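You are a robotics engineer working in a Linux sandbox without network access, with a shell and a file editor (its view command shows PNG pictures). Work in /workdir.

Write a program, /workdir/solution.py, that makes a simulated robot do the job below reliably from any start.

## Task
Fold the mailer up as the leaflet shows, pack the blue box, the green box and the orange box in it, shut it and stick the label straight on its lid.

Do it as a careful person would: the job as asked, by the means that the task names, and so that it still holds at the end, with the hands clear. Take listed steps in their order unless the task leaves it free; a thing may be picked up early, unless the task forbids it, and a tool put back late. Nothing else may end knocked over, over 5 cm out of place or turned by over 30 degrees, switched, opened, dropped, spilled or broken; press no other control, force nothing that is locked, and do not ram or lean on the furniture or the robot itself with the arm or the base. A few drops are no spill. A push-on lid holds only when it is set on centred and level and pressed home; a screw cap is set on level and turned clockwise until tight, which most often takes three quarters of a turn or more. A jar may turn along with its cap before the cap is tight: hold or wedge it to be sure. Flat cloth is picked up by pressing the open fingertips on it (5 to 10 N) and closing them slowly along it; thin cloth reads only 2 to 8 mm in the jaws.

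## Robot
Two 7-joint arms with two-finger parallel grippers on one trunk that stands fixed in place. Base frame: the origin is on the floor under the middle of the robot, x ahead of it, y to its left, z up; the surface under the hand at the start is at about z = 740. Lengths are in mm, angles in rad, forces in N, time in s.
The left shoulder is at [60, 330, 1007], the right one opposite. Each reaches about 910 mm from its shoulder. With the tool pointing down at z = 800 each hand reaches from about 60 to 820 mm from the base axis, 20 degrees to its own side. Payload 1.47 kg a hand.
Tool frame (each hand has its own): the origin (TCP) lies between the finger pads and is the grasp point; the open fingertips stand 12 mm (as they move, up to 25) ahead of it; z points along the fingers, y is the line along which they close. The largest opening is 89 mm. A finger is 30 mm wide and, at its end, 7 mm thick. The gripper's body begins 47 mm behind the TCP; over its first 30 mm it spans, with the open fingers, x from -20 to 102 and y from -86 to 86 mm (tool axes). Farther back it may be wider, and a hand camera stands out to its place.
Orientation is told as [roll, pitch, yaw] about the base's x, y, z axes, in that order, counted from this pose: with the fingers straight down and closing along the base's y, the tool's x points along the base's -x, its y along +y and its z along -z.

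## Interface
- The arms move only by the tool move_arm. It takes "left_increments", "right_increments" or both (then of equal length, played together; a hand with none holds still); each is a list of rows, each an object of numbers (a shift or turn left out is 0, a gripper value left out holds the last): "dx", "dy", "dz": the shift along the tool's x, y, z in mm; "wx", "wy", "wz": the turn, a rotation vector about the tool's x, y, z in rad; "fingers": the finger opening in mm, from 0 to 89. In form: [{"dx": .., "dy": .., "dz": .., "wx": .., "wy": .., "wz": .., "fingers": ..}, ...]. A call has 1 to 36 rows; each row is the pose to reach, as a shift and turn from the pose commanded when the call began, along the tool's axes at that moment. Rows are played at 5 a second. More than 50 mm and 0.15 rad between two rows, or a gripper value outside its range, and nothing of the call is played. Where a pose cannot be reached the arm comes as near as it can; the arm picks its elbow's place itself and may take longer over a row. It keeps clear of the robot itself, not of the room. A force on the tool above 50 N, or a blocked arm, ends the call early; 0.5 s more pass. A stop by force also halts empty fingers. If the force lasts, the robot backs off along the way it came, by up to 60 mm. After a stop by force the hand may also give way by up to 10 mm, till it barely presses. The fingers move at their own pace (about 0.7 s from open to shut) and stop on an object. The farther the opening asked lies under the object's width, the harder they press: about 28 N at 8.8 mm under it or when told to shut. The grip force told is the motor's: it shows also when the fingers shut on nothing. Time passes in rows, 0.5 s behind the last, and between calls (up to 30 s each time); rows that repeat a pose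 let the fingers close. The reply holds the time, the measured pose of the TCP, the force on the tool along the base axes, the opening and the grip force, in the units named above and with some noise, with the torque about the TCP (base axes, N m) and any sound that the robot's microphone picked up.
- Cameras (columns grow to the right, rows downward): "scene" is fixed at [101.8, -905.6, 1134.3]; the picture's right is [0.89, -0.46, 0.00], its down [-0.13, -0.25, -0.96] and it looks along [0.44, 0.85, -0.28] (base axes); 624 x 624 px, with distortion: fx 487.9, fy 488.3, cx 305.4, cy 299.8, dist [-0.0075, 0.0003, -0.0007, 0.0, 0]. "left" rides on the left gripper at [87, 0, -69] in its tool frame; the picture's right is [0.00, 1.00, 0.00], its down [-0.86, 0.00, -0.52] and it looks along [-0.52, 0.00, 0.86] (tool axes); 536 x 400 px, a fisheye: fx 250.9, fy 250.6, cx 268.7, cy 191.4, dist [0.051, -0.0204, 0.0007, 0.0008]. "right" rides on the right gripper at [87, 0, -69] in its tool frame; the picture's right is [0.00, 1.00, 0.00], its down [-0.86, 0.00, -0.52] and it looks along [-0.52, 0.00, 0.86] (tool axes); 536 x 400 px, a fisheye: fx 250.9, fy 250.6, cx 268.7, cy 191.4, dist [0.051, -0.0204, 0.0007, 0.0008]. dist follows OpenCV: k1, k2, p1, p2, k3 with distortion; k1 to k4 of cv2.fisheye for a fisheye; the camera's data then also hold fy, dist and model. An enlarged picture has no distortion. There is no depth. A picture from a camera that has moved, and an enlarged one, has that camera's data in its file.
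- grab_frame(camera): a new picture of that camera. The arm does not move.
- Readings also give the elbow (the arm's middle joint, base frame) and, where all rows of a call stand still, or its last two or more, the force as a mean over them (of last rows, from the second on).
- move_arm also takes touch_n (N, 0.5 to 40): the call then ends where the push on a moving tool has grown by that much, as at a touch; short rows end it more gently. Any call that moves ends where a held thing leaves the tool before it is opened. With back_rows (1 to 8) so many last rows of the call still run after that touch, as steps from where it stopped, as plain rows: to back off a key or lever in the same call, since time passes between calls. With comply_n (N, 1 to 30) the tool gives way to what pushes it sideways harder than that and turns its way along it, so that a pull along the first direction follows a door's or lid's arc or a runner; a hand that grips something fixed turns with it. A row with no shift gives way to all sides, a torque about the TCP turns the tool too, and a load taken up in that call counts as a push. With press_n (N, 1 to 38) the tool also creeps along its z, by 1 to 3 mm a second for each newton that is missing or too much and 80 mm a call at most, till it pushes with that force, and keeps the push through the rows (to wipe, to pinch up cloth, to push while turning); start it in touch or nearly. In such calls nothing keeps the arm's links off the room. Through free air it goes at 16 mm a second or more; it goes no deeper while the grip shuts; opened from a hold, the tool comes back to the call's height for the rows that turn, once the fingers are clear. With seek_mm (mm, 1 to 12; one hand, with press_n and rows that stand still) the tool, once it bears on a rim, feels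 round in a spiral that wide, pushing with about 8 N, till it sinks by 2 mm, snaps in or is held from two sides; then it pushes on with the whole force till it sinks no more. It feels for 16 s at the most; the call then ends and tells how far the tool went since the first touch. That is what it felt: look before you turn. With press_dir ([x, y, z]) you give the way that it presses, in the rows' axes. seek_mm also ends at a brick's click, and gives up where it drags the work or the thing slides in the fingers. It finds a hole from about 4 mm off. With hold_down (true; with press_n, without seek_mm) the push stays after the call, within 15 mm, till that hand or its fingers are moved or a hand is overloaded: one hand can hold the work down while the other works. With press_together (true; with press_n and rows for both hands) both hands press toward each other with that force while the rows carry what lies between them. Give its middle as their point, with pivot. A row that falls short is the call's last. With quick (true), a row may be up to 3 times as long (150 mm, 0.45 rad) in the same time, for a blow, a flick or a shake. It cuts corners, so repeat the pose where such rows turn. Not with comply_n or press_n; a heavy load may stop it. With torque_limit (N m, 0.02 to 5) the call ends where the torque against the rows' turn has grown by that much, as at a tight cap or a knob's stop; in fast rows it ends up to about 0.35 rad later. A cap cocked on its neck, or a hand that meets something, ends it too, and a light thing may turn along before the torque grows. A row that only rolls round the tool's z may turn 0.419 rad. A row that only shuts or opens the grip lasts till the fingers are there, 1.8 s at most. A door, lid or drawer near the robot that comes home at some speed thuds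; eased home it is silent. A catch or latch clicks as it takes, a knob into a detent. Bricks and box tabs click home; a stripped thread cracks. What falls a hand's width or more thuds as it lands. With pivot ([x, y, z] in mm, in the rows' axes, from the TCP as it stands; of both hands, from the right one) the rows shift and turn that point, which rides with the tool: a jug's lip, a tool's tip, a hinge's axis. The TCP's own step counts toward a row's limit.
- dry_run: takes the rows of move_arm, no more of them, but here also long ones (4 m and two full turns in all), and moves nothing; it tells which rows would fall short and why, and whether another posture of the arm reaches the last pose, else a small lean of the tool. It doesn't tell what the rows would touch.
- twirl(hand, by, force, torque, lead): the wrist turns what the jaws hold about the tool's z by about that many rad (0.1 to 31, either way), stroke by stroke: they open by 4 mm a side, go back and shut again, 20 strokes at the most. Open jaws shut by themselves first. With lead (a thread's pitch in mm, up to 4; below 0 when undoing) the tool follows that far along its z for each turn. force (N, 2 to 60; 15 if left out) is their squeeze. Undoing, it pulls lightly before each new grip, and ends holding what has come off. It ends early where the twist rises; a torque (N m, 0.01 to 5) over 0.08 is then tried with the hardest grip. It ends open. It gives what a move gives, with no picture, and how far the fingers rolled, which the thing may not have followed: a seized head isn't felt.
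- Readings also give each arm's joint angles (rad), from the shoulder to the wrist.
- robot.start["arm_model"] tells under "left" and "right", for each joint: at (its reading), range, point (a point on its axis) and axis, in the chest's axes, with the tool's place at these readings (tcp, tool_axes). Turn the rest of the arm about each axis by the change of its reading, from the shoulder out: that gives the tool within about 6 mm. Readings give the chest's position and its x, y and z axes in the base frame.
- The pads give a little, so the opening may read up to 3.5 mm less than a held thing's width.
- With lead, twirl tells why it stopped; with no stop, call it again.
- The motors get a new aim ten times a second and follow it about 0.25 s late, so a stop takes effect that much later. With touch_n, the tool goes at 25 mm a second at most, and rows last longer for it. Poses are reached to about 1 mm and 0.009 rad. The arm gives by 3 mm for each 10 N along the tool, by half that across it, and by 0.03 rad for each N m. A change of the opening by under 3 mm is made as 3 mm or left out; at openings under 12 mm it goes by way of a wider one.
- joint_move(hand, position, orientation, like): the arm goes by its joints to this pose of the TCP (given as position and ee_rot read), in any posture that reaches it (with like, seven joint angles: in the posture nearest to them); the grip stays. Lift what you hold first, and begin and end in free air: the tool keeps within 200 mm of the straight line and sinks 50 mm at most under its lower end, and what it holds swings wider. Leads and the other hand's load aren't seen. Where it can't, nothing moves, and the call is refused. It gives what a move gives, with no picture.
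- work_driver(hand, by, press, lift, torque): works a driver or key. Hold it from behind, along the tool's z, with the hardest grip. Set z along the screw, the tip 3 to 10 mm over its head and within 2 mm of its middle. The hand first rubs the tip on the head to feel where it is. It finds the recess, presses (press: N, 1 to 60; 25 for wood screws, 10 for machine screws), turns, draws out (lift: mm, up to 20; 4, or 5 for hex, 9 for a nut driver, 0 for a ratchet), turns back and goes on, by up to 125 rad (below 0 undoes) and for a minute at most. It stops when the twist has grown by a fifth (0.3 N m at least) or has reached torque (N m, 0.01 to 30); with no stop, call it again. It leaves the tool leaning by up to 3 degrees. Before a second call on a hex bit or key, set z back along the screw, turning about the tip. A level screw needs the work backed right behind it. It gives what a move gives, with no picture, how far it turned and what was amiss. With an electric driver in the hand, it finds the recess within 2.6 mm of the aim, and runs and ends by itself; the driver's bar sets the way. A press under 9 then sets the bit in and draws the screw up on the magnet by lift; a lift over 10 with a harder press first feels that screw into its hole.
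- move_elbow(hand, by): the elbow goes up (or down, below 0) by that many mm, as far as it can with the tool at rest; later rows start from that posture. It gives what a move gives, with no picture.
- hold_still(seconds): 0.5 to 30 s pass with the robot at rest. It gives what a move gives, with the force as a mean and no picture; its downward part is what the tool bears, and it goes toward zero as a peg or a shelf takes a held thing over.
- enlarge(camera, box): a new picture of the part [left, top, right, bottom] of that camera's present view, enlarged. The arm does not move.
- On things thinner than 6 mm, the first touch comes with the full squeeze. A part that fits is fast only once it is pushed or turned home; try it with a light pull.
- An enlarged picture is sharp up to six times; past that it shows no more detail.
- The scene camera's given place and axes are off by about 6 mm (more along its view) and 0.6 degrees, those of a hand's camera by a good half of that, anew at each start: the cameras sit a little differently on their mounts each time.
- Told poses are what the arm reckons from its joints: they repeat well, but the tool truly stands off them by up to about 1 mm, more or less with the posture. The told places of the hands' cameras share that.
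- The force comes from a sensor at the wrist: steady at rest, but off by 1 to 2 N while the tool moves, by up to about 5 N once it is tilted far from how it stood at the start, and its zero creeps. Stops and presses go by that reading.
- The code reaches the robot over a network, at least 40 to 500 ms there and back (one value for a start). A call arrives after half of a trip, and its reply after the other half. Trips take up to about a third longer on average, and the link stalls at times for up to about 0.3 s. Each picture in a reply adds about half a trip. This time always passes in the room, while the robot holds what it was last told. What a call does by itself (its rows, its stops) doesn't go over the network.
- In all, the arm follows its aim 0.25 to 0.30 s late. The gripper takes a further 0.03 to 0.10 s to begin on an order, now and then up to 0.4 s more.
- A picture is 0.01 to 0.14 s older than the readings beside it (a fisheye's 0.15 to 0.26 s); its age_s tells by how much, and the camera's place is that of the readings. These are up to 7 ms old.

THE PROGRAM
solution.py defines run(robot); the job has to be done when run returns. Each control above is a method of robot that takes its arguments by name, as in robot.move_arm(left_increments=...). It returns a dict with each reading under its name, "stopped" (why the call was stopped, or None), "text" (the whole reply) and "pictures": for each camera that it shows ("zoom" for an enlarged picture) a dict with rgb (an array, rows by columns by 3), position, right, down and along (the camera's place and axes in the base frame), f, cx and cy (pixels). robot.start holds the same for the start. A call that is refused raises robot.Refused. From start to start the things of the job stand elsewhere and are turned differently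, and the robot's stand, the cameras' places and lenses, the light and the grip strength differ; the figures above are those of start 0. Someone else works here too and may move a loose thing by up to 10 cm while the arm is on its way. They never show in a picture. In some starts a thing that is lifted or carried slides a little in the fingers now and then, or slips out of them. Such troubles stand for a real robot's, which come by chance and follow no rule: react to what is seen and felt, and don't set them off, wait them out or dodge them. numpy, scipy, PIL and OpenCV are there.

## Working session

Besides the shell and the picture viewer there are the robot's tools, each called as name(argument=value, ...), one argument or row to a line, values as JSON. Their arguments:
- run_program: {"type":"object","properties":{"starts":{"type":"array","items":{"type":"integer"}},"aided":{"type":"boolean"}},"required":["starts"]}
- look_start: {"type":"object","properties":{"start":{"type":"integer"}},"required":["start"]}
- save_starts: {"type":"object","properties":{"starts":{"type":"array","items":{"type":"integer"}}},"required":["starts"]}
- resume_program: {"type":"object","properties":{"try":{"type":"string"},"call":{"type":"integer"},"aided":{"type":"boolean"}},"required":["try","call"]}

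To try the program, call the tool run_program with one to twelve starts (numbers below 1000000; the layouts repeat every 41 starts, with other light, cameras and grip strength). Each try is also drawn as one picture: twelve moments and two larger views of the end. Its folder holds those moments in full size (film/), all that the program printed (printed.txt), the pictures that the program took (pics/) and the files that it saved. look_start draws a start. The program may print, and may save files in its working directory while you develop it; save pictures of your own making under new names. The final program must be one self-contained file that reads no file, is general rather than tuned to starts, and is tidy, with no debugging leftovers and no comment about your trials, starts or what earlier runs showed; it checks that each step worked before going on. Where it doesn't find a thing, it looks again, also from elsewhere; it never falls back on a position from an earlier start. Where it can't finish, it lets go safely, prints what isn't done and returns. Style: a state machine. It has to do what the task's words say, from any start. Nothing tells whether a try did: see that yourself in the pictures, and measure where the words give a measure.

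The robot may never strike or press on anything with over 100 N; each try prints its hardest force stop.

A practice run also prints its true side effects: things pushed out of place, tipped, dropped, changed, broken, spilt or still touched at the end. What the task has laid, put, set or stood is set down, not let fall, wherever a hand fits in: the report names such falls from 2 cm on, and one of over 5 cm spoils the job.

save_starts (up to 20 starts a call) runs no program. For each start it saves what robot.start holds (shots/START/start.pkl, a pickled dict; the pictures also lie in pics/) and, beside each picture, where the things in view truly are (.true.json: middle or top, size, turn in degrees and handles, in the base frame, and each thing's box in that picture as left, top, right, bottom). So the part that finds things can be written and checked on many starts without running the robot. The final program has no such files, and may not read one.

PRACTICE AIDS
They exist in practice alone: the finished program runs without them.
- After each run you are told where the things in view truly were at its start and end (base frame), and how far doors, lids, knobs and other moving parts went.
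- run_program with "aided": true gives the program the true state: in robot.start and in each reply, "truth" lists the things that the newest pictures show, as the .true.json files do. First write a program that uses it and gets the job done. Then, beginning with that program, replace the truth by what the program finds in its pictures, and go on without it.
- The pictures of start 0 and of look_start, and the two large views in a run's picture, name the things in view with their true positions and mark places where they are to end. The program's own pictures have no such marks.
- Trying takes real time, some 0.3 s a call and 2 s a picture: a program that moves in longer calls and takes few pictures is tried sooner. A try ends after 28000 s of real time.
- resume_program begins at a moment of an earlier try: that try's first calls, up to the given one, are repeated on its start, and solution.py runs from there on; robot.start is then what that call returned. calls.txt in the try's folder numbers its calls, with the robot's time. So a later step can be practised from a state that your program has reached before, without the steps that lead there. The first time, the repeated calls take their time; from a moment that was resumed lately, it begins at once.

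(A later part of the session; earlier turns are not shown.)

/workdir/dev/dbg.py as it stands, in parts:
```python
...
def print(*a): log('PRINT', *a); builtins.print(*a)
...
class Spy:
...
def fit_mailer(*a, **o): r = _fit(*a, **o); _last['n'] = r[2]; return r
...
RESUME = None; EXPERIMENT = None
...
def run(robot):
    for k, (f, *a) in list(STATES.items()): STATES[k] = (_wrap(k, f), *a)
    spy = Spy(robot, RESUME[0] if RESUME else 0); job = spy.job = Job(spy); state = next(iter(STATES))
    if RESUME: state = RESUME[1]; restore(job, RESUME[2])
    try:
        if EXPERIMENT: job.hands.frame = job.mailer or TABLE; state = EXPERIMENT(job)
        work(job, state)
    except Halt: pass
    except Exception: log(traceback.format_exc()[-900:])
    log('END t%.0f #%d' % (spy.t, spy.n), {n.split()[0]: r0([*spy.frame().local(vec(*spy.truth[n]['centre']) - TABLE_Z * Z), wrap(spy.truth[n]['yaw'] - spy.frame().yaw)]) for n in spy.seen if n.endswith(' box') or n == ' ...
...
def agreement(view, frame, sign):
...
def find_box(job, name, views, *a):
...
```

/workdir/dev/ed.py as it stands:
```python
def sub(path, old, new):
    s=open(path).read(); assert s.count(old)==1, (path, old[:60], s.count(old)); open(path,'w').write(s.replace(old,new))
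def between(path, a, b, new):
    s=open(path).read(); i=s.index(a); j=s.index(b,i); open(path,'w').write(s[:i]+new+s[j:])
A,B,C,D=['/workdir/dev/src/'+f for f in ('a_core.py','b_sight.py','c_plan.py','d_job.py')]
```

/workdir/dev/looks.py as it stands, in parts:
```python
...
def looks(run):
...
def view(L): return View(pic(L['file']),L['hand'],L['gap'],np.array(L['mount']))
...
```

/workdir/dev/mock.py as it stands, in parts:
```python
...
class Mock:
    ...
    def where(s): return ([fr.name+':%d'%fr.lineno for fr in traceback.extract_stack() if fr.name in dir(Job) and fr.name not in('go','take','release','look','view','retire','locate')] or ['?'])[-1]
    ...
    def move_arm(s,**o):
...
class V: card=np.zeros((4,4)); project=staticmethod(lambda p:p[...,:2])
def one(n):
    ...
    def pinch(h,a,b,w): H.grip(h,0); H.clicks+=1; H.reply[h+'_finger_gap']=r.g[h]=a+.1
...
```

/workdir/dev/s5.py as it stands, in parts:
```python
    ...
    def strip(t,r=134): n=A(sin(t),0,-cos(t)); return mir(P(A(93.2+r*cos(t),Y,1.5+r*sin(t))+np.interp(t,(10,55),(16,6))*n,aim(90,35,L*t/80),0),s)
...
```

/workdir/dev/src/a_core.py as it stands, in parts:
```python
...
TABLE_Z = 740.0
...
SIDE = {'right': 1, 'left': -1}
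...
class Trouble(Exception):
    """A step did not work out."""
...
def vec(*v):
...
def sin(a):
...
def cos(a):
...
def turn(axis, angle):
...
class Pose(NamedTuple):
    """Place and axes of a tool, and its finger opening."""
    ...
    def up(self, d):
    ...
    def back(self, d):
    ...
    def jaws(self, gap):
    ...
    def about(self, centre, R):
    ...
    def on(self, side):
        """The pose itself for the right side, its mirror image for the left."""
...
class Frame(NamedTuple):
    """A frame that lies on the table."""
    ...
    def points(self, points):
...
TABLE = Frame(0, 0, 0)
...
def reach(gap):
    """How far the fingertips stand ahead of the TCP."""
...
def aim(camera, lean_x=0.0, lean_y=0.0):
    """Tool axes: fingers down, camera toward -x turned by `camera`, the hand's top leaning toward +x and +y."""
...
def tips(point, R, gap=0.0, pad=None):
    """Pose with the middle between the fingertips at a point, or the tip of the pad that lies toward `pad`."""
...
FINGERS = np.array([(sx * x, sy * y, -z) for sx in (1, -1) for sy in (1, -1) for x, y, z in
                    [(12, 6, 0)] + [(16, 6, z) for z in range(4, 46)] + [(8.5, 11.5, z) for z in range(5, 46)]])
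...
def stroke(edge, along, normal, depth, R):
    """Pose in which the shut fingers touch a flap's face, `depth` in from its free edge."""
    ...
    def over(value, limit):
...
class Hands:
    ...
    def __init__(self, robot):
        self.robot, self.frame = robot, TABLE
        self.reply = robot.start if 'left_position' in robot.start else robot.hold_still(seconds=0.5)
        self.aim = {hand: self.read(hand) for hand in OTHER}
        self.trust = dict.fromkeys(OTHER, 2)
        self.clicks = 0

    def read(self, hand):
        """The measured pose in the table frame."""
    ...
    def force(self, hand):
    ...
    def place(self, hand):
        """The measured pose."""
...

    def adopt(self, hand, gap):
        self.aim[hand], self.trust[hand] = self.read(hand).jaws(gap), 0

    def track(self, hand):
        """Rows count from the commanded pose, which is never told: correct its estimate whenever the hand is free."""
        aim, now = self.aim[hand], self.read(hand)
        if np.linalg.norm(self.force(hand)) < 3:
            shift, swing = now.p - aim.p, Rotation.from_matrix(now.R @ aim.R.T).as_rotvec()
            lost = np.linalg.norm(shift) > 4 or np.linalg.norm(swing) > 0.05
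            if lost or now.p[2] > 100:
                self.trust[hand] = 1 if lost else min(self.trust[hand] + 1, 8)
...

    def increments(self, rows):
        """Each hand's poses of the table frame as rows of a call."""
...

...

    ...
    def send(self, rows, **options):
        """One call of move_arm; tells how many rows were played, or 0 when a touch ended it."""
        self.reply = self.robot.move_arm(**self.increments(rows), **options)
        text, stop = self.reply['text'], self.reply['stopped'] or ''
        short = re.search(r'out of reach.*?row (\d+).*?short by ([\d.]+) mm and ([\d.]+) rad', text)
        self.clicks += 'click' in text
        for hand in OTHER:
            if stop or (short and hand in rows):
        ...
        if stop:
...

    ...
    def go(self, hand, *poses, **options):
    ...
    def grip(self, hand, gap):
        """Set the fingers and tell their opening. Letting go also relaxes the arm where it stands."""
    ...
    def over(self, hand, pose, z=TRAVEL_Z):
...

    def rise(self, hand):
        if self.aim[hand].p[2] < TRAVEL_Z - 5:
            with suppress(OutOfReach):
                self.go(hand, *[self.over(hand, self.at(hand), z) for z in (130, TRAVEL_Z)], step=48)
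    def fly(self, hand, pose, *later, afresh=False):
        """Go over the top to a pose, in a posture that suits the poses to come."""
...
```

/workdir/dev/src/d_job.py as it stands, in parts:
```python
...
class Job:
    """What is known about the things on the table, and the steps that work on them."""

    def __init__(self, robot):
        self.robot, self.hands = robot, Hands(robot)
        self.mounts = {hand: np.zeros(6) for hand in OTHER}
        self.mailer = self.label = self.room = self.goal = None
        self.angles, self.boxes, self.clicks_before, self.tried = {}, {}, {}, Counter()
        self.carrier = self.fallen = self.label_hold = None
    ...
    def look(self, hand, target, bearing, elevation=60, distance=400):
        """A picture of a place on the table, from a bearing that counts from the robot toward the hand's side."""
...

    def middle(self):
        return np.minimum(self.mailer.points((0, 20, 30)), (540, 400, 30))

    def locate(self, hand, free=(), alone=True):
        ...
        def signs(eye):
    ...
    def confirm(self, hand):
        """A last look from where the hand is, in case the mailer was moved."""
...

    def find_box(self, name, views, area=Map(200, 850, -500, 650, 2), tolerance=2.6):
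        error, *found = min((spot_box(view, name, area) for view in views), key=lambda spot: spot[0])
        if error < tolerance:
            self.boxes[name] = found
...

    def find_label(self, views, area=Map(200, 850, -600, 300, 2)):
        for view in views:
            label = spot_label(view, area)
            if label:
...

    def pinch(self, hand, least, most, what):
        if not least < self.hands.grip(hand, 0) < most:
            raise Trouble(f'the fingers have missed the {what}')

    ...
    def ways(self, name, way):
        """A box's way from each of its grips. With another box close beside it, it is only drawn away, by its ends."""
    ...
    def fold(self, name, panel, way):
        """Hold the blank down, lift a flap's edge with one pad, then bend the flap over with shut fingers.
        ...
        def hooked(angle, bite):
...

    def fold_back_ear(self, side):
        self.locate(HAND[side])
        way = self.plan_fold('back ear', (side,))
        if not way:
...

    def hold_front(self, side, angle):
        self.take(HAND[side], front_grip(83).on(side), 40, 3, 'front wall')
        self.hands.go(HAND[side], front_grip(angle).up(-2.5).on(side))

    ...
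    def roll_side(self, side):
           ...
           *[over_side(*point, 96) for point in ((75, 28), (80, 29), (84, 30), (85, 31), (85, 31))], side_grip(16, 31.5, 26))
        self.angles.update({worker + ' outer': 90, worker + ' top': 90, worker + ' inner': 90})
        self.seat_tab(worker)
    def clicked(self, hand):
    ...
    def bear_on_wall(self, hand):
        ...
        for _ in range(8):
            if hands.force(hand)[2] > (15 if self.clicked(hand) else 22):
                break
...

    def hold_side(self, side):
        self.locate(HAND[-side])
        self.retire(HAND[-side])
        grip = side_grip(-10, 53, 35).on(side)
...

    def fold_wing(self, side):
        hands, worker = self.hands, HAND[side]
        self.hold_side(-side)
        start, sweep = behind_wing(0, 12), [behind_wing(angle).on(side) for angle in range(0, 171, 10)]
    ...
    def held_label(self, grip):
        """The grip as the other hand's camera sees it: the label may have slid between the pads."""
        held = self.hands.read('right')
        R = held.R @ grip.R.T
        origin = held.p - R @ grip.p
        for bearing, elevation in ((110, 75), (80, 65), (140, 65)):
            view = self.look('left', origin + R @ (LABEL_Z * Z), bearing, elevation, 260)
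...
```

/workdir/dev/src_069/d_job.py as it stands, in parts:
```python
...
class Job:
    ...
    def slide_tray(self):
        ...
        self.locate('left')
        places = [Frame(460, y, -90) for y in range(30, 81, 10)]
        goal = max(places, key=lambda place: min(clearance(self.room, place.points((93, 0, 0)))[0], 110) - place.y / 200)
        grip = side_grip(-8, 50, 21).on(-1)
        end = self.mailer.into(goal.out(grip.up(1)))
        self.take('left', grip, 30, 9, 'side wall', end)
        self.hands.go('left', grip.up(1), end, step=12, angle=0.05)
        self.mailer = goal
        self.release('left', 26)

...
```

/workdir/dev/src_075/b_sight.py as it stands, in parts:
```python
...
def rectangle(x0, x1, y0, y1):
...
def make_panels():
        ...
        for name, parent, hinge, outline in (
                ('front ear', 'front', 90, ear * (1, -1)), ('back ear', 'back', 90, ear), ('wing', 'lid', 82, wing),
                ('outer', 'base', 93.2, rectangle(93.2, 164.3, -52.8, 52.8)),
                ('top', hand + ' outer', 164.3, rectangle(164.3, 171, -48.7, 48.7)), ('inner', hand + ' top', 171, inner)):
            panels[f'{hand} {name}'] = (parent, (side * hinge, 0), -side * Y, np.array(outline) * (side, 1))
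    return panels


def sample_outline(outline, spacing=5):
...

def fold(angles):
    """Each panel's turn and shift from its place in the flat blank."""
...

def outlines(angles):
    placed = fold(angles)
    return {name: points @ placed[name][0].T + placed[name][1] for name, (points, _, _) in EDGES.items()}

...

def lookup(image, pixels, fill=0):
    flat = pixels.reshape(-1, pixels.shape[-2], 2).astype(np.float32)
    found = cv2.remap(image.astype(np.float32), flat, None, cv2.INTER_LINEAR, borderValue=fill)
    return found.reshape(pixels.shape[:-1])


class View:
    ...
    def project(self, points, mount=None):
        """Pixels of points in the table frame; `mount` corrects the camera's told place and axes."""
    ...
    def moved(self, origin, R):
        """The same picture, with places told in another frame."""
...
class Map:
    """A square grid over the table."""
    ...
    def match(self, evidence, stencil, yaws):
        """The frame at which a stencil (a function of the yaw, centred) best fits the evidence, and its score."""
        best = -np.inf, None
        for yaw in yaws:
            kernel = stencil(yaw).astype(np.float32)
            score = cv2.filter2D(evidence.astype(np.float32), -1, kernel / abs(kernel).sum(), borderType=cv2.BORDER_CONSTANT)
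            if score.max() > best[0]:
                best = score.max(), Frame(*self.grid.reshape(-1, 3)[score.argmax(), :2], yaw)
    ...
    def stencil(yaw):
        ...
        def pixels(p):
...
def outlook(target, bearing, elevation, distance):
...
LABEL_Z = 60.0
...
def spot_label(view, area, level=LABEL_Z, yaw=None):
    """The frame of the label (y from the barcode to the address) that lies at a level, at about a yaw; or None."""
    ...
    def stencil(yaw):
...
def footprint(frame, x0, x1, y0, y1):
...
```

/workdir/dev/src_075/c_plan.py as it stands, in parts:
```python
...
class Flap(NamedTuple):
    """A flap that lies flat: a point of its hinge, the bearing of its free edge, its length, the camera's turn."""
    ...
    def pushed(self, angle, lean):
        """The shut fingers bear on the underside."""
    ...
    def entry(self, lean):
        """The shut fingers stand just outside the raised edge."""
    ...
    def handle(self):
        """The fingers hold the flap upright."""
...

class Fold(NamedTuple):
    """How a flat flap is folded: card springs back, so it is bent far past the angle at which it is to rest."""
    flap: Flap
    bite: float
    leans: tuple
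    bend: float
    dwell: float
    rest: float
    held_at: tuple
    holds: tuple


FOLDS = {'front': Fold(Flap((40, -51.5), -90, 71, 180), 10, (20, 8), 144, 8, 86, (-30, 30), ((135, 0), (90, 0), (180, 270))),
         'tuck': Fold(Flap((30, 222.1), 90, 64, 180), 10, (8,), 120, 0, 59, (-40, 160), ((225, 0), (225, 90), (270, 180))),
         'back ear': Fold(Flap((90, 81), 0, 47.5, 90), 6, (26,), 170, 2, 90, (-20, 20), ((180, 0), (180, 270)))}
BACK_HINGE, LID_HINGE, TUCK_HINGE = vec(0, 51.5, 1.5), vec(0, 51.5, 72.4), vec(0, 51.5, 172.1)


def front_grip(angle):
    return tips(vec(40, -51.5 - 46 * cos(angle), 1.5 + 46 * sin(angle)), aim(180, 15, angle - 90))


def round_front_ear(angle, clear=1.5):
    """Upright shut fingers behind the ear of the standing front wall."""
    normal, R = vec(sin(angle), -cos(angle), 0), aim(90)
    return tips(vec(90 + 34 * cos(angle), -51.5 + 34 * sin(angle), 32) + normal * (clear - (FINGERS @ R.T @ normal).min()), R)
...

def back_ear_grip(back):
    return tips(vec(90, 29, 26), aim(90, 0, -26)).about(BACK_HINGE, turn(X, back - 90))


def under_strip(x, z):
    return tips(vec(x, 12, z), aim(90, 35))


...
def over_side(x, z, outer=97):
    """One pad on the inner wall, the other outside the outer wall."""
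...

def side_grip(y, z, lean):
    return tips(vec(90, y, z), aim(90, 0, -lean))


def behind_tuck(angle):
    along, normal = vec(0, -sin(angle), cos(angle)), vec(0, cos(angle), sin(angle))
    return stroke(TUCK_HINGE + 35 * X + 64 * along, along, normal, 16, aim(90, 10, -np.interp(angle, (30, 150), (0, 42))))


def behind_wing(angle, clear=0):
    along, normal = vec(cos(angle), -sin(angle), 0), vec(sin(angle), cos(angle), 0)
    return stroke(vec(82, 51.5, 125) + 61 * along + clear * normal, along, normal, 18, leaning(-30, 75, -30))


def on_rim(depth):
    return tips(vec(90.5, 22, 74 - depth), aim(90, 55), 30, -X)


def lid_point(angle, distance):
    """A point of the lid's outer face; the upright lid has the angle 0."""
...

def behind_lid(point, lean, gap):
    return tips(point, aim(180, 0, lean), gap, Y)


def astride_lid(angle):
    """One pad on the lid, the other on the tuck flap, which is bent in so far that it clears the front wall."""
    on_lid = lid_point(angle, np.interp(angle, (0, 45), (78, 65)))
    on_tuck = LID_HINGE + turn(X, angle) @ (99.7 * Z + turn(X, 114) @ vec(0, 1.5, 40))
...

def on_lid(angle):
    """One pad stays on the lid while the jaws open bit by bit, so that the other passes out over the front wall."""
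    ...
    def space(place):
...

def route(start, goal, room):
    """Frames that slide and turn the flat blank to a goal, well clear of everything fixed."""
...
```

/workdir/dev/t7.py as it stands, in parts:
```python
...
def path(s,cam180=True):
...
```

```bash
cd /workdir/dev && cat > u4.py <<'EOF'
from looks import *
import sys
rows=[]
for d in sorted(glob.glob('/workdir/runs/07[68]_*')):
    for L in looks(d.split('/')[-1]):
        if 'held_label' in L['by'] and 'label' in L['truth']:
            f=[f for f in sorted(glob.glob(d+'/state*.txt')) if int(f[-7:-4])<=L['n']][-1]; st=eval(open(f).read())[1]; pitch=st['hold'][2]
            v=view(L); x,y,z,yaw=L['truth']['label']; r=[]
            for droop,dz in ((0,2.3),(4,0),(7,0),(10,0),(14,0)):
                R=turn(Z,yaw)@turn(X,-droop-pitch); o=vec(x,y,z-TABLE_Z)-R@((LABEL_Z-dz)*Z)
                s=spot_label(v.moved(o,R),Map(-90,90,-90,90,2),yaw=0)
                r.append(list(s) if s else [np.nan]*3)
            rows.append(r); break
rows=np.array(rows); print(np.nanmean(rows,0).round(2)); print(np.nanstd(rows,0).round(2)); print(np.isnan(rows[:,:,0]).sum(0))
EOF
python u4.py
```

```text
[[ 0.15 -0.1   1.05]
 [ 0.92  0.06  0.13]
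 [ 0.99 -1.06 -0.57]
 [ 1.04 -2.23 -1.21]
 [ 1.01 -4.55 -2.  ]]
[[0.57 1.33 0.34]
 [0.54 1.34 0.37]
 [0.54 1.58 0.38]
 [0.55 2.28 0.38]
 [0.56 2.59 0.41]]
[0 0 0 0 0]
```

```bash
cd /workdir/dev && python - <<'EOF'
from ed import *
sub(D, '''        """The grip as the other hand's camera sees it: the label may have slid between the pads."""
        held = self.hands.read('right')
        R = held.R @ grip.R.T
        origin = held.p - R @ grip.p
''', '''        """The grip as the other hand's camera sees it: the label sags a little, and may have slid between the pads."""
        held, sagged = self.hands.read('right'), grip.about(vec(0, -27, LABEL_Z), turn(X, 4))
        R = held.R @ sagged.R.T
        origin = held.p - R @ sagged.p
''')
sub(D, "(15 if self.clicked(hand) else 22)", "(18 if self.clicked(hand) else 22)")
EOF
cd ..; cat runs/0[67]*/log.txt | grep PRINT | sed -E 's/(blue|green|orange)/X/' | cut -c1-140 | sort | uniq -c | sort -rn; cat dev/slips.py | head -40
```

```text
     57 PRINT Trying to pack the boxes: the X box has slipped from the fingers.
     12 PRINT Trying to make room: the X box has slipped from the fingers.
     10 PRINT Trying to stick the label on: the arm cannot reach.
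     10 PRINT Trying to pack the boxes: the fingers have missed the X box.
      7 PRINT Trying to pack the boxes: the X box lies close to the mailer.
      7 PRINT Trying to lock the left side: the left tab has not clicked home.
      5 PRINT Trying to fold the front wall and the tuck flap: the arm cannot reach.
      5 PRINT Not done: pack the boxes, fold in the tuck flap, fold in the right wing, fold in the left wing, shut the lid, take the label, stick th
      3 PRINT Trying to stick the label on: the right hand cannot reach.
      3 PRINT Trying to raise the back wall and lock the right side: the fingers have missed the front wall.
      3 PRINT Trying to pack the boxes: the X box does not stay in view.
      3 PRINT Trying to fold the front wall and the tuck flap: the left hand cannot reach.
      3 PRINT Trying to fold the front wall and the tuck flap: the front flap still lies flat.
      3 PRINT Not done: stick the label on, inspect the label.
      2 PRINT Trying to shut the lid: the fold has not taken.
      2 PRINT Trying to pack the boxes: the arm cannot reach.
      2 PRINT Trying to make room: the fingers have missed the X box.
      2 PRINT Trying to lock the left side: the fingers have missed the side wall.
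      2 PRINT Trying to fold the front wall and the tuck flap: the fold has not taken.
      2 PRINT Not done: the label does not lie straight in its place.
      2 PRINT Not done: lock the left side, slide the tray out, pack the X box, pack the green box, pack the orange box, fold in the tuck flap, fold
      2 PRINT Not done: fold the front wall and the tuck flap, fold the right back ear, fold the left back ear, fold the right front ear, fold the l
      1 PRINT Trying to stick the label on: the label does not show.
      1 PRINT Trying to raise the back wall and lock the right side: the right tab has not clicked home.
      1 PRINT Trying to pack the boxes: the X box is out of reach.
      1 PRINT Trying to pack the boxes: the X box has met the rim.
      1 PRINT Trying to pack the X box: the fingers have missed the blue box.
      1 PRINT Trying to make room: the arm cannot reach.
      1 PRINT Trying to fold the right back ear: the arm was stopped: stopped in row 2 (left hand): the force on the tool passed its limit at 50 N (
      1 PRINT Trying to fold the front wall and the tuck flap: the arm was stopped: stopped in row 7 (left hand): the force on the tool passed its l
      1 PRINT Not done: raise the back wall and lock the right side, lock the left side, slide the tray out, pack the X box, pack the orange box, pa
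import re,glob,sys
for d in sorted(sum([glob.glob('/workdir/runs/%s_start*'%r) for r in sys.argv[1:]],[]),key=lambda d:(d.split('/')[-1][:3],int(d.split('start')[1]))):
    L=[l for l in open(d+'/trace.txt')]; out=[]; cur=None
    for l in L:
        m=re.match(r'#(\d+) t(\d+) \w (\w+):(\d+) l(\*?) p\[(.*?)\] F\[.*?\] g([\d.]+)/(\d+) r(\*?) p\[(.*?)\] F\[.*?\] g([\d.]+)/(\d+)',l)
        if not m: continue
        if m[3]=='carry':
            p,g,f=(m[6],m[7],m[8]) if m[5] else (m[10],m[11],m[12]); z=float(p.split(',')[2]); f=int(f); g=float(g); t=int(m[2])
            if cur is None and f>=5: cur=dict(z0=z,g=g,t0=t,f=f); last=z
            elif cur and f>=5: last=z; cur['t1']=t
            elif cur:
                out.append('%s%d:%s'%('bgo'[0 if cur['g']>40.6 else 1 if cur['g']>38.6 else 2],t-cur['t0'],'SLIP' if 'left the tool' in l or z>58 else '%+.0f'%(last-cur['z0']))); cur=None
    print(d.split('/')[-1],' '.join(out))
```

View /workdir/runs/078_start1057/film.png

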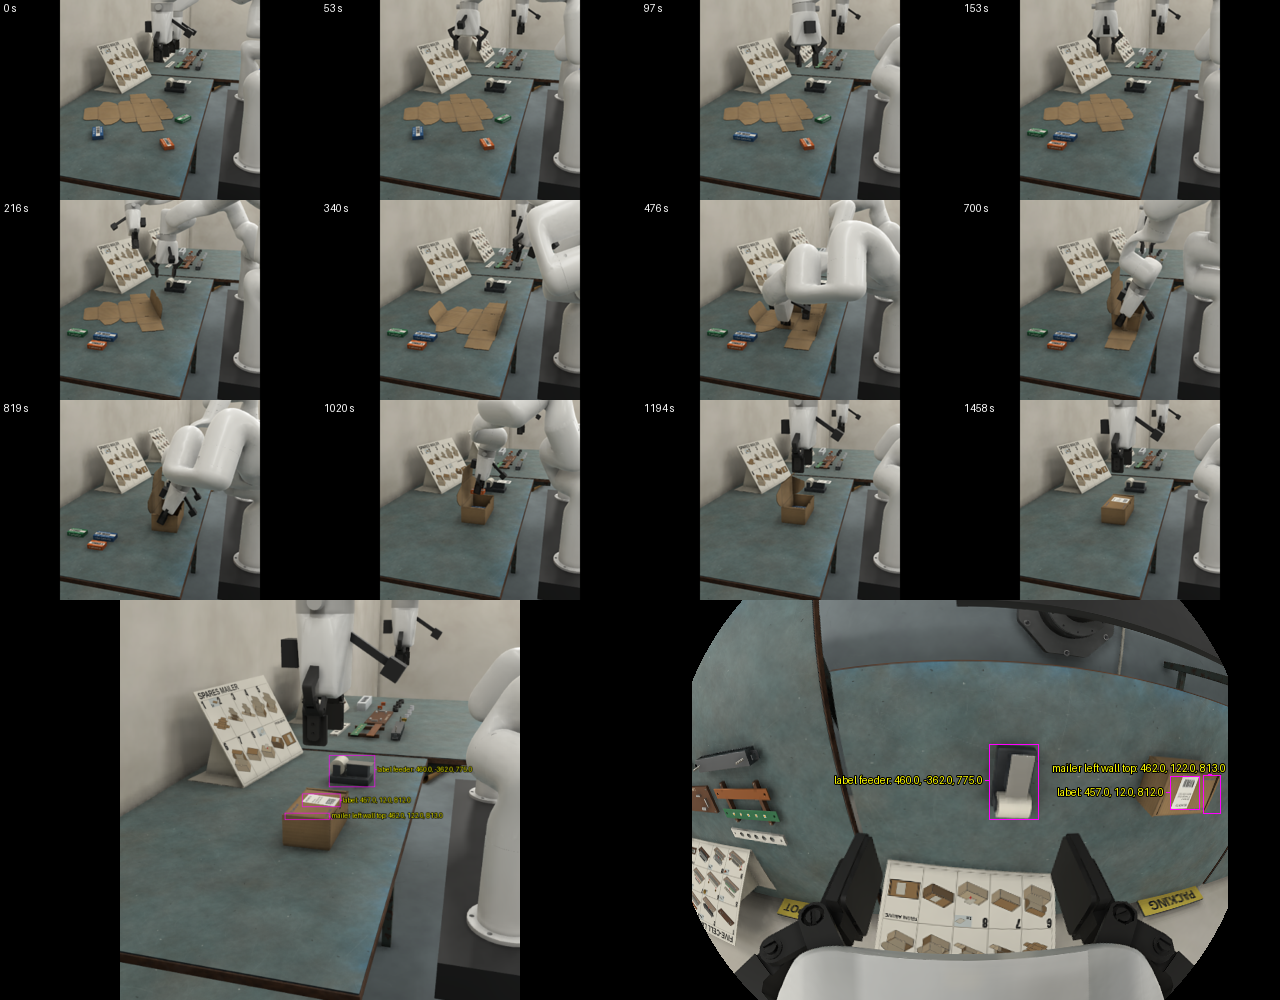

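```bash
cd /workdir/dev && cat src/*.py > /tmp/all.py && awk 'length>120{print FILENAME":"FNR": "length}' src/*.py | wc -l; awk 'length>120{print FILENAME":"FNR":"length": "$0}' src/*.py | cut -c1-175; python - <<'EOF'
import ast,re
s=open('/tmp/all.py').read(); t=ast.parse(s)
names=set()
for n in ast.walk(t):
    if isinstance(n,(ast.FunctionDef,ast.ClassDef)): names.add(n.name)
    if isinstance(n,ast.Name) and isinstance(n.ctx,ast.Store): names.add(n.id)
    if isinstance(n,ast.arg): names.add(n.arg)
    if isinstance(n,ast.Attribute) and isinstance(n.ctx,ast.Store): names.add(n.attr)
print([n for n in names if len(re.findall(r'\b'+n+r'\b',s))<2])
top={n.name for n in t.body if isinstance(n,(ast.FunctionDef,ast.ClassDef))}
for f in ast.walk(t):
    if isinstance(f,ast.FunctionDef):
        st={n.id for n in ast.walk(f) if isinstance(n,ast.Name) and isinstance(n.ctx,ast.Store)}|{a.arg for a in f.args.args}
        ld={n.id for n in ast.walk(f) if isinstance(n,ast.Name) and isinstance(n.ctx,ast.Load)}
        if st-ld-{'_','self'}: print('unused',f.name,st-ld-{'_'})
        if st&top: print('shadows',f.name,st&top)
EOF
```

```text
27
src/a_core.py:167:121:     return ((behind > 0) & (abs(y) < width) & (x < np.where(z < -42, 115, 20)) & (x > np.where(z < -75, -50, -22))).any()
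src/a_core.py:185:122: JOINTS = np.array([(0, 0, 0), (0, 0, 0), (0, 0, 293), (52.5, 0, 293), (-25, 0, 635.5), (-25, 0, 635.5), (-101, 0, 732.5)])
src/b_sight.py:24:123:                 ('top', hand + ' outer', 164.3, rectangle(164.3, 171, -48.7, 48.7)), ('inner', hand + ' top', 171, inner)):
src/b_sight.py:159:125:             score = cv2.filter2D(evidence.astype(np.float32), -1, kernel / abs(kernel).sum(), borderType=cv2.BORDER_CONSTANT)
src/b_sight.py:201:127:     return area.match(evidence, stencil, np.arange(-180, 180, 4) if anyhow or not guess else guess.yaw + np.arange(-24, 25, 3))
src/b_sight.py:267:122:                 errors.append(((view.project(frame.points(points), trial.get(view.hand)) - seen) * out).sum(1) + state[3])
src/b_sight.py:272:126:         return np.r_[np.sign(errors) * np.sqrt(np.log1p(errors ** 2)), 3 * state[3], (state[4:4 + len(free)] - expected) / 15,
src/c_plan.py:63:125: FOLDS = {'front': Fold(Flap((40, -51.5), -90, 71, 180), 10, (20, 8), 144, 8, 86, (-30, 30), ((135, 0), (90, 0), (180, 270))),
src/c_plan.py:64:123:          'tuck': Fold(Flap((30, 222.1), 90, 64, 180), 10, (8,), 120, 0, 59, (-40, 160), ((225, 0), (225, 90), (270, 180))),
src/c_plan.py:76:126:     return tips(vec(90 + 34 * cos(angle), -51.5 + 34 * sin(angle), 32) + normal * (clear - (FINGERS @ R.T @ normal).min()), R)
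src/c_plan.py:95:125:     return tips(point + np.interp(angle, (10, 55), (16, 6)) * vec(sin(angle), 0, -cos(angle)), aim(90, 35, -26 * angle / 80))
src/c_plan.py:116:122:     return stroke(TUCK_HINGE + 35 * X + 64 * along, along, normal, 16, aim(90, 10, -np.interp(angle, (30, 150), (0, 42))))
src/c_plan.py:207:135:     return [grip.shift(*step) for step in ((0, -40, 40), (0, -30, -4), (0, 0, -4), (0, 0, 0), (0, -2, 16), (0, -6, 46), (0, -24, 100))]
src/c_plan.py:241:121:     best = max((Frame(460, y, -90) for y in range(30, 81, 10)), key=lambda place: min(space(place), 110) - place.y / 200)
src/c_plan.py:243:139:     return [best] + sorted((place for place in others if space(place) > 20), key=lambda place: np.hypot(*(place.origin - best.origin)[:2]))
src/c_plan.py:272:130:     shapes += [footprint(start, -75, 75, -165, 330), footprint(goal, -290, 290, -130, 125), footprint(goal, -140, 140, -165, 330)]
src/d_job.py:41:128:         frame, angles, support = max((fit_mailer(views, start, self.angles, loose) for start in starts), key=lambda fit: fit[2])
src/d_job.py:72:123:             return min(abs(sign).sum() for sign in signs(outlook(self.middle(), 180 + SIDE[hand] * look[0], look[1], 400)))
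src/d_job.py:79:127:             scores, sizes = np.transpose([(agreement(view, self.mailer, sign), abs(sign).sum()) for sign in signs(view.place)])
src/d_job.py:287:130:         self.boxes[name][0] = Frame(*down.back(-reach(width)).p[:2], frame.yaw + np.degrees(np.arctan2(swing[1, 0], swing[0, 0])))
src/d_job.py:301:122:                     flap.hooked(0, 3.5, -6), flap.hooked(58, min(lean, 14), 6), flap.entry(lean).up(45), flap.entry(lean),
src/d_job.py:343:123:         """Fold up the front wall and the tuck flap, and use the first as a handle to bring the blank to its work place."""
src/d_job.py:363:129:         ways = [flap.handle.shift(*slant * k).up(-4 * k).jaws(gap).on(side) for k, gap in ((1, 66), (1, 50), (0.5, 30), (0, 12))]
src/d_job.py:456:129:         go(*[over_side(x, z, x + gap) for gap in (10, 20, 30, 40, 50, 60, 60)], *[over_side(x, z, x + 60) for z in (78, 72, 66)],
src/d_job.py:458:125:            *[over_side(*point, 96) for point in ((75, 28), (80, 29), (84, 30), (85, 31), (85, 31))], side_grip(16, 31.5, 26))
src/d_job.py:589:122:         """Lead lid and tuck flap down between two pads while the other hand bears on the rim, then press the lid home."""
src/d_job.py:612:125:         """The right hand's ways, the best first: its path, its swing, its grip, and the pitch at which it clears the lid."""
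['run']
shadows astride_lid {'on_lid'}
shadows track {'aim'}
shadows plan_fold {'fold'}
shadows fold {'fold'}
```

```bash
cd /workdir/dev && python - <<'EOF'
from ed import *
# ---- core
sub(A, '''    return ((behind > 0) & (abs(y) < width) & (x < np.where(z < -42, 115, 20)) & (x > np.where(z < -75, -50, -22))).any()
''', '''    low, high = np.where(z < -75, -50, -22), np.where(z < -42, 115, 20)
    return ((behind > 0) & (abs(y) < width) & (x > low) & (x < high)).any()
''')
sub(A, '''JOINTS = np.array([(0, 0, 0), (0, 0, 0), (0, 0, 293), (52.5, 0, 293), (-25, 0, 635.5), (-25, 0, 635.5), (-101, 0, 732.5)])
''', '''JOINTS = np.array([(0, 0, 0), (0, 0, 0), (0, 0, 293), (52.5, 0, 293),
                   (-25, 0, 635.5), (-25, 0, 635.5), (-101, 0, 732.5)])
''')
sub(A, '''        self.robot, self.frame = robot, TABLE
        self.reply = robot.start if 'left_position' in robot.start else robot.hold_still(seconds=0.5)
''', '''        self.robot, self.reply, self.frame = robot, robot.start, TABLE
''')
between(A, "        aim, now = self.aim[hand], self.read(hand)\n", "    def increments", '''        old, now = self.aim[hand], self.read(hand)
        if np.linalg.norm(self.force(hand)) < 3:
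            shift, swing = now.p - old.p, Rotation.from_matrix(now.R @ old.R.T).as_rotvec()
            lost = np.linalg.norm(shift) > 4 or np.linalg.norm(swing) > 0.05
            if lost or now.p[2] > 100:
                self.trust[hand] = 1 if lost else min(self.trust[hand] + 1, 8)
                k = 1 / self.trust[hand]
                self.aim[hand] = Pose(old.p + k * shift, Rotation.from_rotvec(k * swing).as_matrix() @ old.R, old.gap)

''')
sub(A, '''        self.reply = self.robot.move_arm(**self.increments(rows), **options)
''', '''        try:
            self.reply = self.robot.move_arm(**self.increments(rows), **options)
        except self.robot.Refused as refusal:
            raise Trouble(f'a move was refused: {refusal}') from refusal
''')
sub(A, '''    def adopt(self, hand, gap):
''', '''    def adopt(self, hand, gap):
        """Take the measured pose for the commanded one."""
''')
sub(A, '''    def rise(self, hand):
''', '''    def rise(self, hand):
        """Straight up to the height for travel."""
''')
# ---- sight
sub(B, '''                ('front ear', 'front', 90, ear * (1, -1)), ('back ear', 'back', 90, ear), ('wing', 'lid', 82, wing),
                ('outer', 'base', 93.2, rectangle(93.2, 164.3, -52.8, 52.8)),
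                ('top', hand + ' outer', 164.3, rectangle(164.3, 171, -48.7, 48.7)), ('inner', hand + ' top', 171, inner)):
''', '''                ('front ear', 'front', 90, ear * (1, -1)),
                ('back ear', 'back', 90, ear),
                ('wing', 'lid', 82, wing),
                ('outer', 'base', 93.2, rectangle(93.2, 164.3, -52.8, 52.8)),
                ('top', hand + ' outer', 164.3, rectangle(164.3, 171, -48.7, 48.7)),
                ('inner', hand + ' top', 171, inner)):
''')
sub(B, '''        best = -np.inf, None
        for yaw in yaws:
            kernel = stencil(yaw).astype(np.float32)
            score = cv2.filter2D(evidence.astype(np.float32), -1, kernel / abs(kernel).sum(), borderType=cv2.BORDER_CONSTANT)
''', '''        best, evidence = (-np.inf, None), evidence.astype(np.float32)
        for yaw in yaws:
            kernel = stencil(yaw).astype(np.float32)
            score = cv2.filter2D(evidence, -1, kernel / abs(kernel).sum(), borderType=cv2.BORDER_CONSTANT)
''')
sub(B, '''    return area.match(evidence, stencil, np.arange(-180, 180, 4) if anyhow or not guess else guess.yaw + np.arange(-24, 25, 3))
''', '''    yaws = np.arange(-180, 180, 4) if anyhow or not guess else guess.yaw + np.arange(-24, 25, 3)
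    return area.match(evidence, stencil, yaws)
''')
sub(B, '''                errors.append(((view.project(frame.points(points), trial.get(view.hand)) - seen) * out).sum(1) + state[3])
''', '''                pixels = view.project(frame.points(points), trial.get(view.hand))
                errors.append(((pixels - seen) * out).sum(1) + state[3])
''')
sub(B, '''        return np.r_[np.sign(errors) * np.sqrt(np.log1p(errors ** 2)), 3 * state[3], (state[4:4 + len(free)] - expected) / 15,
''', '''        return np.r_[np.sign(errors) * np.sqrt(np.log1p(errors ** 2)), 3 * state[3],
                     (state[4:4 + len(free)] - expected) / 15,
''')
sub(B, "def fold(angles):", "def placements(angles):")
s=open(B).read().replace(" fold(angles)", " placements(angles)"); open(B,'w').write(s)
sub(B, '''def outlines(angles):
''', '''def outlines(angles):
    """Points round each panel of the mailer, with its hinges at these angles."""
''')
sub(B, '''def lookup(image, pixels, fill=0):
    flat = pixels.reshape(-1, pixels.shape[-2], 2).astype(np.float32)
    found = cv2.remap(image.astype(np.float32), flat, None, cv2.INTER_LINEAR, borderValue=fill)
    return found.reshape(pixels.shape[:-1])
''', '''def lookup(image, pixels):
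    """An image's values at pixels; 0 outside it."""
    flat = pixels.reshape(-1, pixels.shape[-2], 2).astype(np.float32)
    return cv2.remap(image.astype(np.float32), flat, None, cv2.INTER_LINEAR).reshape(pixels.shape[:-1])
''')
sub(B, '''        """The frame at which a stencil (a function of the yaw, centred) best fits the evidence, and its score."""''',
 '''        """The best score of a stencil (a function of the yaw, centred) on the evidence, and the frame that has it."""''')
# ---- plan
between(C, "class Fold(NamedTuple):", "BACK_HINGE, LID_HINGE", '''class Fold(NamedTuple):
    """How a flat flap is folded: card springs back, so it is bent far past the angle at which it is to rest.

    The pad goes `bite` past the edge; the hand has one of the `leans`; the bend is kept for `dwell` seconds.
    The other hand bears on the point `held_at` with one of the `holds` (its bearing and its camera's turn).
    """
    flap: Flap
    bite: float
    leans: tuple
    bend: float
    dwell: float
    rest: float
    held_at: tuple
    holds: tuple


FOLDS = {
    'front': Fold(Flap((40, -51.5), -90, 71, 180), bite=10, leans=(20, 8), bend=144, dwell=8, rest=86,
                  held_at=(-30, 30), holds=((135, 0), (90, 0), (180, 270))),
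    'tuck': Fold(Flap((30, 222.1), 90, 64, 180), bite=10, leans=(8,), bend=120, dwell=0, rest=59,
                 held_at=(-40, 160), holds=((225, 0), (225, 90), (270, 180))),
    'back ear': Fold(Flap((90, 81), 0, 47.5, 90), bite=6, leans=(26,), bend=170, dwell=2, rest=90,
                     held_at=(-20, 20), holds=((180, 0), (180, 270))),
}
''')
sub(C, '''def front_grip(angle):
''', '''def front_grip(angle):
    """On the front wall, which stands at an angle."""
''')
sub(C, '''    return tips(vec(90 + 34 * cos(angle), -51.5 + 34 * sin(angle), 32) + normal * (clear - (FINGERS @ R.T @ normal).min()), R)
''', '''    point = vec(90 + 34 * cos(angle), -51.5 + 34 * sin(angle), 32)
    return tips(point + normal * (clear - (FINGERS @ R.T @ normal).min()), R)
''')
sub(C, '''def back_ear_grip(back):
''', '''def back_ear_grip(back):
    """The folded ear as a handle for the back wall, which stands at an angle."""
''')
sub(C, '''def under_strip(x, z):
''', '''def under_strip(x, z):
    """Shut fingers at the free end of the side strip."""
''')
sub(C, '''    return tips(point + np.interp(angle, (10, 55), (16, 6)) * vec(sin(angle), 0, -cos(angle)), aim(90, 35, -26 * angle / 80))
''', '''    offset = np.interp(angle, (10, 55), (16, 6)) * vec(sin(angle), 0, -cos(angle))
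    return tips(point + offset, aim(90, 35, -26 * angle / 80))
''')
sub(C, '''def side_grip(y, z, lean):
''', '''def side_grip(y, z, lean):
    """On the double wall, leaning away from the lid."""
''')
sub(C, '''def behind_tuck(angle):
    along, normal = vec(0, -sin(angle), cos(angle)), vec(0, cos(angle), sin(angle))
    return stroke(TUCK_HINGE + 35 * X + 64 * along, along, normal, 16, aim(90, 10, -np.interp(angle, (30, 150), (0, 42))))
''', '''def behind_tuck(angle):
    """Shut fingers bend the tuck flap of the upright lid."""
    along, normal = vec(0, -sin(angle), cos(angle)), vec(0, cos(angle), sin(angle))
    R = aim(90, 10, -np.interp(angle, (30, 150), (0, 42)))
    return stroke(TUCK_HINGE + 35 * X + 64 * along, along, normal, 16, R)
''')
sub(C, '''def behind_wing(angle, clear=0):
''', '''def behind_wing(angle, clear=0):
    """Shut fingers bend a wing of the upright lid."""
''')
sub(C, '''def on_rim(depth):
''', '''def on_rim(depth):
    """One fingertip bears on the top of the double wall, clear of the lid."""
''')
sub(C, '''def behind_lid(point, lean, gap):
''', '''def behind_lid(point, lean, gap):
    """Open jaws with the tip of the rear pad at a point."""
''')
between(C, "    on_lid = lid_point(angle, np.interp(angle, (0, 45), (78, 65)))", "def on_lid(angle):", '''    rear = lid_point(angle, np.interp(angle, (0, 45), (78, 65)))
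    span = rear - LID_HINGE - turn(X, angle) @ (99.7 * Z + turn(X, 114) @ vec(0, 1.5, 40))
    return behind_lid(rear, -np.degrees(np.arctan2(span[2], span[1])), np.linalg.norm(span))


''')
sub(C, '''    return [grip.shift(*step) for step in ((0, -40, 40), (0, -30, -4), (0, 0, -4), (0, 0, 0), (0, -2, 16), (0, -6, 46), (0, -24, 100))]
''', '''    return [grip.shift(0, y, z) for y, z in ((-40, 40), (-30, -4), (0, -4), (0, 0), (-2, 16), (-6, 46), (-24, 100))]
''')
between(C, "    best = max((Frame(460, y, -90)", "def route(", '''    places = [Frame(460, y, -90) for y in range(30, 81, 10)]
    best = max(places, key=lambda place: min(space(place), 110) - place.y / 200)
    shifts = sorted(itertools.product((0, 30, 60), range(-100, 81, 20)), key=lambda shift: np.hypot(*shift))
    others = [Frame(best.x + x, best.y + y, -90) for x, y in shifts]
    return [best] + [place for place in others if space(place) > 20]


''')
sub(C, '''    shapes += [footprint(start, -75, 75, -165, 330), footprint(goal, -290, 290, -130, 125), footprint(goal, -140, 140, -165, 330)]
''', '''    shapes += [footprint(start, -75, 75, -165, 330),
               footprint(goal, -290, 290, -130, 125), footprint(goal, -140, 140, -165, 330)]
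''')
# ---- job
sub(D, '''        frame, angles, support = max((fit_mailer(views, start, self.angles, loose) for start in starts), key=lambda fit: fit[2])
''', '''        fits = [fit_mailer(views, start, self.angles, loose) for start in starts]
        frame, angles, support = max(fits, key=lambda fit: fit[2])
''')
sub(D, '''            return min(abs(sign).sum() for sign in signs(outlook(self.middle(), 180 + SIDE[hand] * look[0], look[1], 400)))
''', '''            eye = outlook(self.middle(), 180 + SIDE[hand] * look[0], look[1], 400)
            return min(abs(sign).sum() for sign in signs(eye))
''')
sub(D, '''            scores, sizes = np.transpose([(agreement(view, self.mailer, sign), abs(sign).sum()) for sign in signs(view.place)])
            if scores.min() > 0.3:
                return
            evidence += scores * sizes
''', '''            cells = signs(view.place)
            scores = np.array([agreement(view, self.mailer, sign) for sign in cells])
            if scores.min() > 0.3:
                return
            evidence += scores * [abs(sign).sum() for sign in cells]
''')
sub(D, '''        self.boxes[name][0] = Frame(*down.back(-reach(width)).p[:2], frame.yaw + np.degrees(np.arctan2(swing[1, 0], swing[0, 0])))
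''', '''        yaw = frame.yaw + np.degrees(np.arctan2(swing[1, 0], swing[0, 0]))
        self.boxes[name][0] = Frame(*down.back(-reach(width)).p[:2], yaw)
''')
sub(D, '''                    flap.hooked(0, 3.5, -6), flap.hooked(58, min(lean, 14), 6), flap.entry(lean).up(45), flap.entry(lean),
                    flap.pushed(fold.bend, lean))]
''', '''                    flap.hooked(0, 3.5, -6), flap.hooked(58, min(lean, 14), 6),
                    flap.entry(lean).up(45), flap.entry(lean), flap.pushed(fold.bend, lean))]
''')
sub(D, '''"""Fold up the front wall and the tuck flap, and use the first as a handle to bring the blank to its work place."""''',
 '''"""Fold up the front wall and the tuck flap; the first is the handle to bring the blank to its work place."""''')
sub(D, '''        ways = [flap.handle.shift(*slant * k).up(-4 * k).jaws(gap).on(side) for k, gap in ((1, 66), (1, 50), (0.5, 30), (0, 12))]
        self.hands.fly(hand, self.hands.over(hand, ways[0], 220), ways[0], *later)
        self.confirm(hand)
        self.hands.go(hand, *ways)
''', '''        path = [flap.handle.shift(*slant * k).up(-4 * k).jaws(gap).on(side)
                for k, gap in ((1, 66), (1, 50), (0.5, 30), (0, 12))]
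        self.hands.fly(hand, self.hands.over(hand, path[0], 220), path[0], *later)
        self.confirm(hand)
        self.hands.go(hand, *path)
''')
between(D, "        go(*[over_side(x, z, x + gap) for gap in", "        self.angles.update({worker + ' outer'", '''        spread = [over_side(x, z, x + gap) for gap in (10, 20, 30, 40, 50, 60, 60)]
        sink = [over_side(x, height, x + 60) for height in (78, 72, 66)]
        swing = [over_side(*point) for point in ((42, 58), (45, 50), (50, 42), (55, 36), (60, 32), (65, 30), (70, 28))]
        close = [over_side(*point, 96) for point in ((75, 28), (80, 29), (84, 30), (85, 31), (85, 31))]
        go(*spread, *sink, *swing, *close, side_grip(16, 31.5, 26))
''')
sub(D, '''"""Lead lid and tuck flap down between two pads while the other hand bears on the rim, then press the lid home."""''',
 '''"""Lead lid and tuck flap down between two pads and press the lid home; the other hand bears on the rim."""''')
sub(D, '''"""The right hand's ways, the best first: its path, its swing, its grip, and the pitch at which it clears the lid."""''',
 '''"""The right hand's ways, the best first: its path, swing and grip, and the pitch at which it clears the lid."""''')
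sub(D, '''    def middle(self):
''', '''    def middle(self):
        """The point to look at for the mailer, drawn in to where the cameras reach."""
''')
sub(D, '''    def find_box(self, name, views, area=Map(200, 850, -500, 650, 2), tolerance=2.6):
''', '''    def find_box(self, name, views, area=Map(200, 850, -500, 650, 2), tolerance=2.6):
        """Update a box from the picture that shows it best; tells whether any does."""
''')
sub(D, '''    def find_label(self, views, area=Map(200, 850, -600, 300, 2)):
''', '''    def find_label(self, views, area=Map(200, 850, -600, 300, 2)):
        """Update the label from the first picture that shows it; tells whether any does."""
''')
sub(D, '''    def pinch(self, hand, least, most, what):
''', '''    def pinch(self, hand, least, most, what):
        """Shut the fingers and check that something of the right thickness is between them."""
''')
sub(D, '''    def fold_back_ear(self, side):
''', '''    def fold_back_ear(self, side):
        """Fold up an ear of the back wall while that still lies flat."""
''')
sub(D, '''    def hold_front(self, side, angle):
''', '''    def hold_front(self, side, angle):
        """Grip the front wall and hold the blank down by it, with the wall at an angle."""
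''')
sub(D, '''    def hold_side(self, side):
''', '''    def hold_side(self, side):
        """Find the tray and hold it down by a double wall."""
''')
sub(D, '''    def fold_wing(self, side):
''', '''    def fold_wing(self, side):
        """Bend a wing almost flat against the lid, so that it springs back to a right angle."""
''')
sub(D, '''    """What is known about the things on the table, and the steps that work on them."""
''', '''    """What is known about the things on the table, and the steps that work on them.

    `angles` holds the mailer's hinge angles, `boxes` each box's frame and extents, `room` the distances from all
    that is fixed, and `goal` the blank's work place. `carrier` is the hand that holds a box, `fallen` a box that
    has slipped and was not taken up since, and `label_hold` the way in which the right hand holds the label.
    """
''')
# dbg: resume from a picture call
sub('/workdir/dev/dbg.py', "    spy = Spy(robot, RESUME[0] if RESUME else 0); job", "    spy = Spy(robot, RESUME[0] if RESUME else 0)\n    if 'left_position' not in robot.start: spy.start = spy.hold_still(seconds=0.5)\n    job")
EOF
grep -n "lookup(.*fill\|[^_.]fold(" src/*.py; awk 'length>120{print FILENAME":"FNR":"length": "$0}' src/*.py | cut -c1-175; ./mk.sh; grep -n "dry_run" mock.py; sed -n 1,60p mock.py | cut -c1-200
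```

```text
src/d_job.py:320:    def fold(self, name, panel, way):
"""kinematic dry run of the whole job: python mock.py [-c] starts..."""
import sys, traceback
from src import *
import src as M, g2
from multiprocessing import Pool
CHECK='-c' in sys.argv
class Mock:
    class Refused(Exception): pass
    def __init__(s,n):
        s.start=start(n); s.q={h:np.array(s.start[h+'_joint angles']) for h in OTHER}; s.g={h:89. for h in OTHER}; s.t=0; s.n=0; s.out=[]; s.job=None; s.seen=set()
        s.P={h:s.fk(h) for h in OTHER}
    def mir(s,h,q): return q if h=='right' else Pose(MIRROR@q.p,MIRROR@q.R@MIRROR,q.gap)
    def fk(s,h): p,R,_,_=chain(s.q[h][None]); return s.mir(h,Pose(p[0],R[0],0))
    def reply(s,text=''):
        r={'text':text,'stopped':None}; s.n+=1
        for h in OTHER:
            q=s.P[h]; r.update({h+'_position':q.p+TABLE_Z*Z,h+'_ee_rot':Rotation.from_matrix(q.R@DOWN).as_euler('xyz'),h+'_finger_gap':max(s.g[h],.5),h+'_finger_force':20,h+'_contact_force':np.zeros(3
        return r
    def where(s): return ([fr.name+':%d'%fr.lineno for fr in traceback.extract_stack() if fr.name in dir(Job) and fr.name not in('go','take','release','look','view','retire','locate')] or ['?'])[-1]
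    def say(s,key,*a):
        if key not in s.seen: s.seen.add(key); s.out.append(' '.join(map(str,(*key,*a))))
    def move_arm(s,**o):
        base=dict(s.P); rows={h:o[h+'_increments'] for h in OTHER if h+'_increments' in o}; n=len(next(iter(rows.values()))); assert 1<=n<=36
        for i in range(n):
            for h,v in rows.items():
                r=v[i]; b=base[h]; q=Pose(b.p+b.R@vec(r['dx'],r['dy'],r['dz']),b.R@Rotation.from_rotvec([r['wx'],r['wy'],r['wz']]).as_matrix(),r['fingers'])
                assert between(s.P[h],q,50,0.15)==1
                Q,e=solve(s.q[h][None],s.mir(h,q),5); s.q[h]=Q[0]; s.P[h]=q; s.g[h]=r['fingers']
                if e[0]>3: s.say((s.where(),h,'short'),round(e[0]),np.round(Q[0],1))
            a,b=balls(s.q['right'][None])[0],balls(s.q['left'][None])[0]@MIRROR; D=np.linalg.norm(a[:,None]-b,axis=-1)-RADII[:,None]-RADII
            if D[:14].min()<10 or D[:,:14].min()<10: s.say((s.where(),'arms'),round(D.min()))
            if CHECK and (i%2 or i==n-1):
                PP={h:s.P[h]._replace(gap=s.g[h]) for h in OTHER}
                if np.linalg.norm(PP['left'].p-PP['right'].p)<330 and g2.apart(*PP.values())<15: s.say((s.where(),'hands'),g2.apart(*PP.values()))
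                for h in rows:
                    if PP[h].p[2]<300 and s.job.mailer:
                        for c in g2.chk(s.job.mailer.into(PP[h]),s.job.angles,lim=3):
                            if (c[:2] not in('f+','f-') or '-f' in sys.argv) and not s.where().startswith(('pinch','roll','fold_wing','shut','seat')): s.say((s.where(),h[0],c.split()[0]))
        if '-v' in sys.argv and s.where().startswith('carry'): print(s.where(),list(rows),r1(s.q['left']),flush=True)
        s.t+=n*.2+.7; return s.reply()
    def joint_move(s,hand,position,like,orientation):
        q=Pose(np.array(position)-TABLE_Z*Z,Rotation.from_euler('xyz',orientation).as_matrix()@DOWN,0); Q,e=solve(np.array([like]),s.mir(hand,q),10)
        if e[0]>2: raise s.Refused()
        s.q[hand]=Q[0]; s.P[hand]=q; s.t+=4; s.jm=getattr(s,'jm',0)+1; return s.reply()
class V: card=np.zeros((4,4)); project=staticmethod(lambda p:p[...,:2])
def one(n):
    t=truth(n); F=lambda k:Frame(*t[k]['centre'][:2],t[k]['yaw']); r=Mock(n); r.start=r.reply(); job=r.job=Job(r); H=job.hands
    def survey(j):
        j.mailer=F('mailer'); j.label=F('label'); j.boxes={b:[F(b+' box'),BOXES[b][0]] for b in BOXES}
        j.room=distances(ROOM.paint([footprint(j.label,-38,38,-38,115)])|(ROOM.grid[...,0]<180)|(ROOM.grid[...,0]>880)|(ROOM.grid[...,1]>560)); j.goal=work_place(j.room)
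    def measure(*a,**o): H.frame=job.mailer; return True
    STATES['survey the table']=(survey,); job.view=lambda h:V; job.measure=measure; job.find_box=job.find_label=lambda *a:True; P=[]; M.boxes_inside=lambda *a:[b for b in SLOTS if 'back' in job.angles
    def pinch(h,a,b,w): H.grip(h,0); H.clicks+=1; H.reply[h+'_finger_gap']=r.g[h]=a+.1
    job.verify=lambda h,c,*a:job.angles.update(c); job.held_label=lambda g:(job.look('left',H.read('right').p+vec(30,0,-10),110,75,260),r.out.append('%s'%(r1([g.R[0,2],g.R[0,0]]))),g)[2]; STATES.pop('
    g=H.grip; H.grip=lambda h,x:g(h,x)+(6 if r.where().startswith('carry') else 0)
    if '-v' in sys.argv:
        e=H.effort; H.effort=lambda h,p,*a:(lambda x:(print(r.where(),h,round(x[0],1),r1(x[1]),flush=True) if r.where().startswith('easiest') else 0,x)[1])(e(h,p,*a))
    M.print=lambda *a:r.out.append(' '.join(a)); t0=time.time()
    try: run=M.work(job,'survey the table')
    except Exception: r.out.append(traceback.format_exc()[-700:])
```

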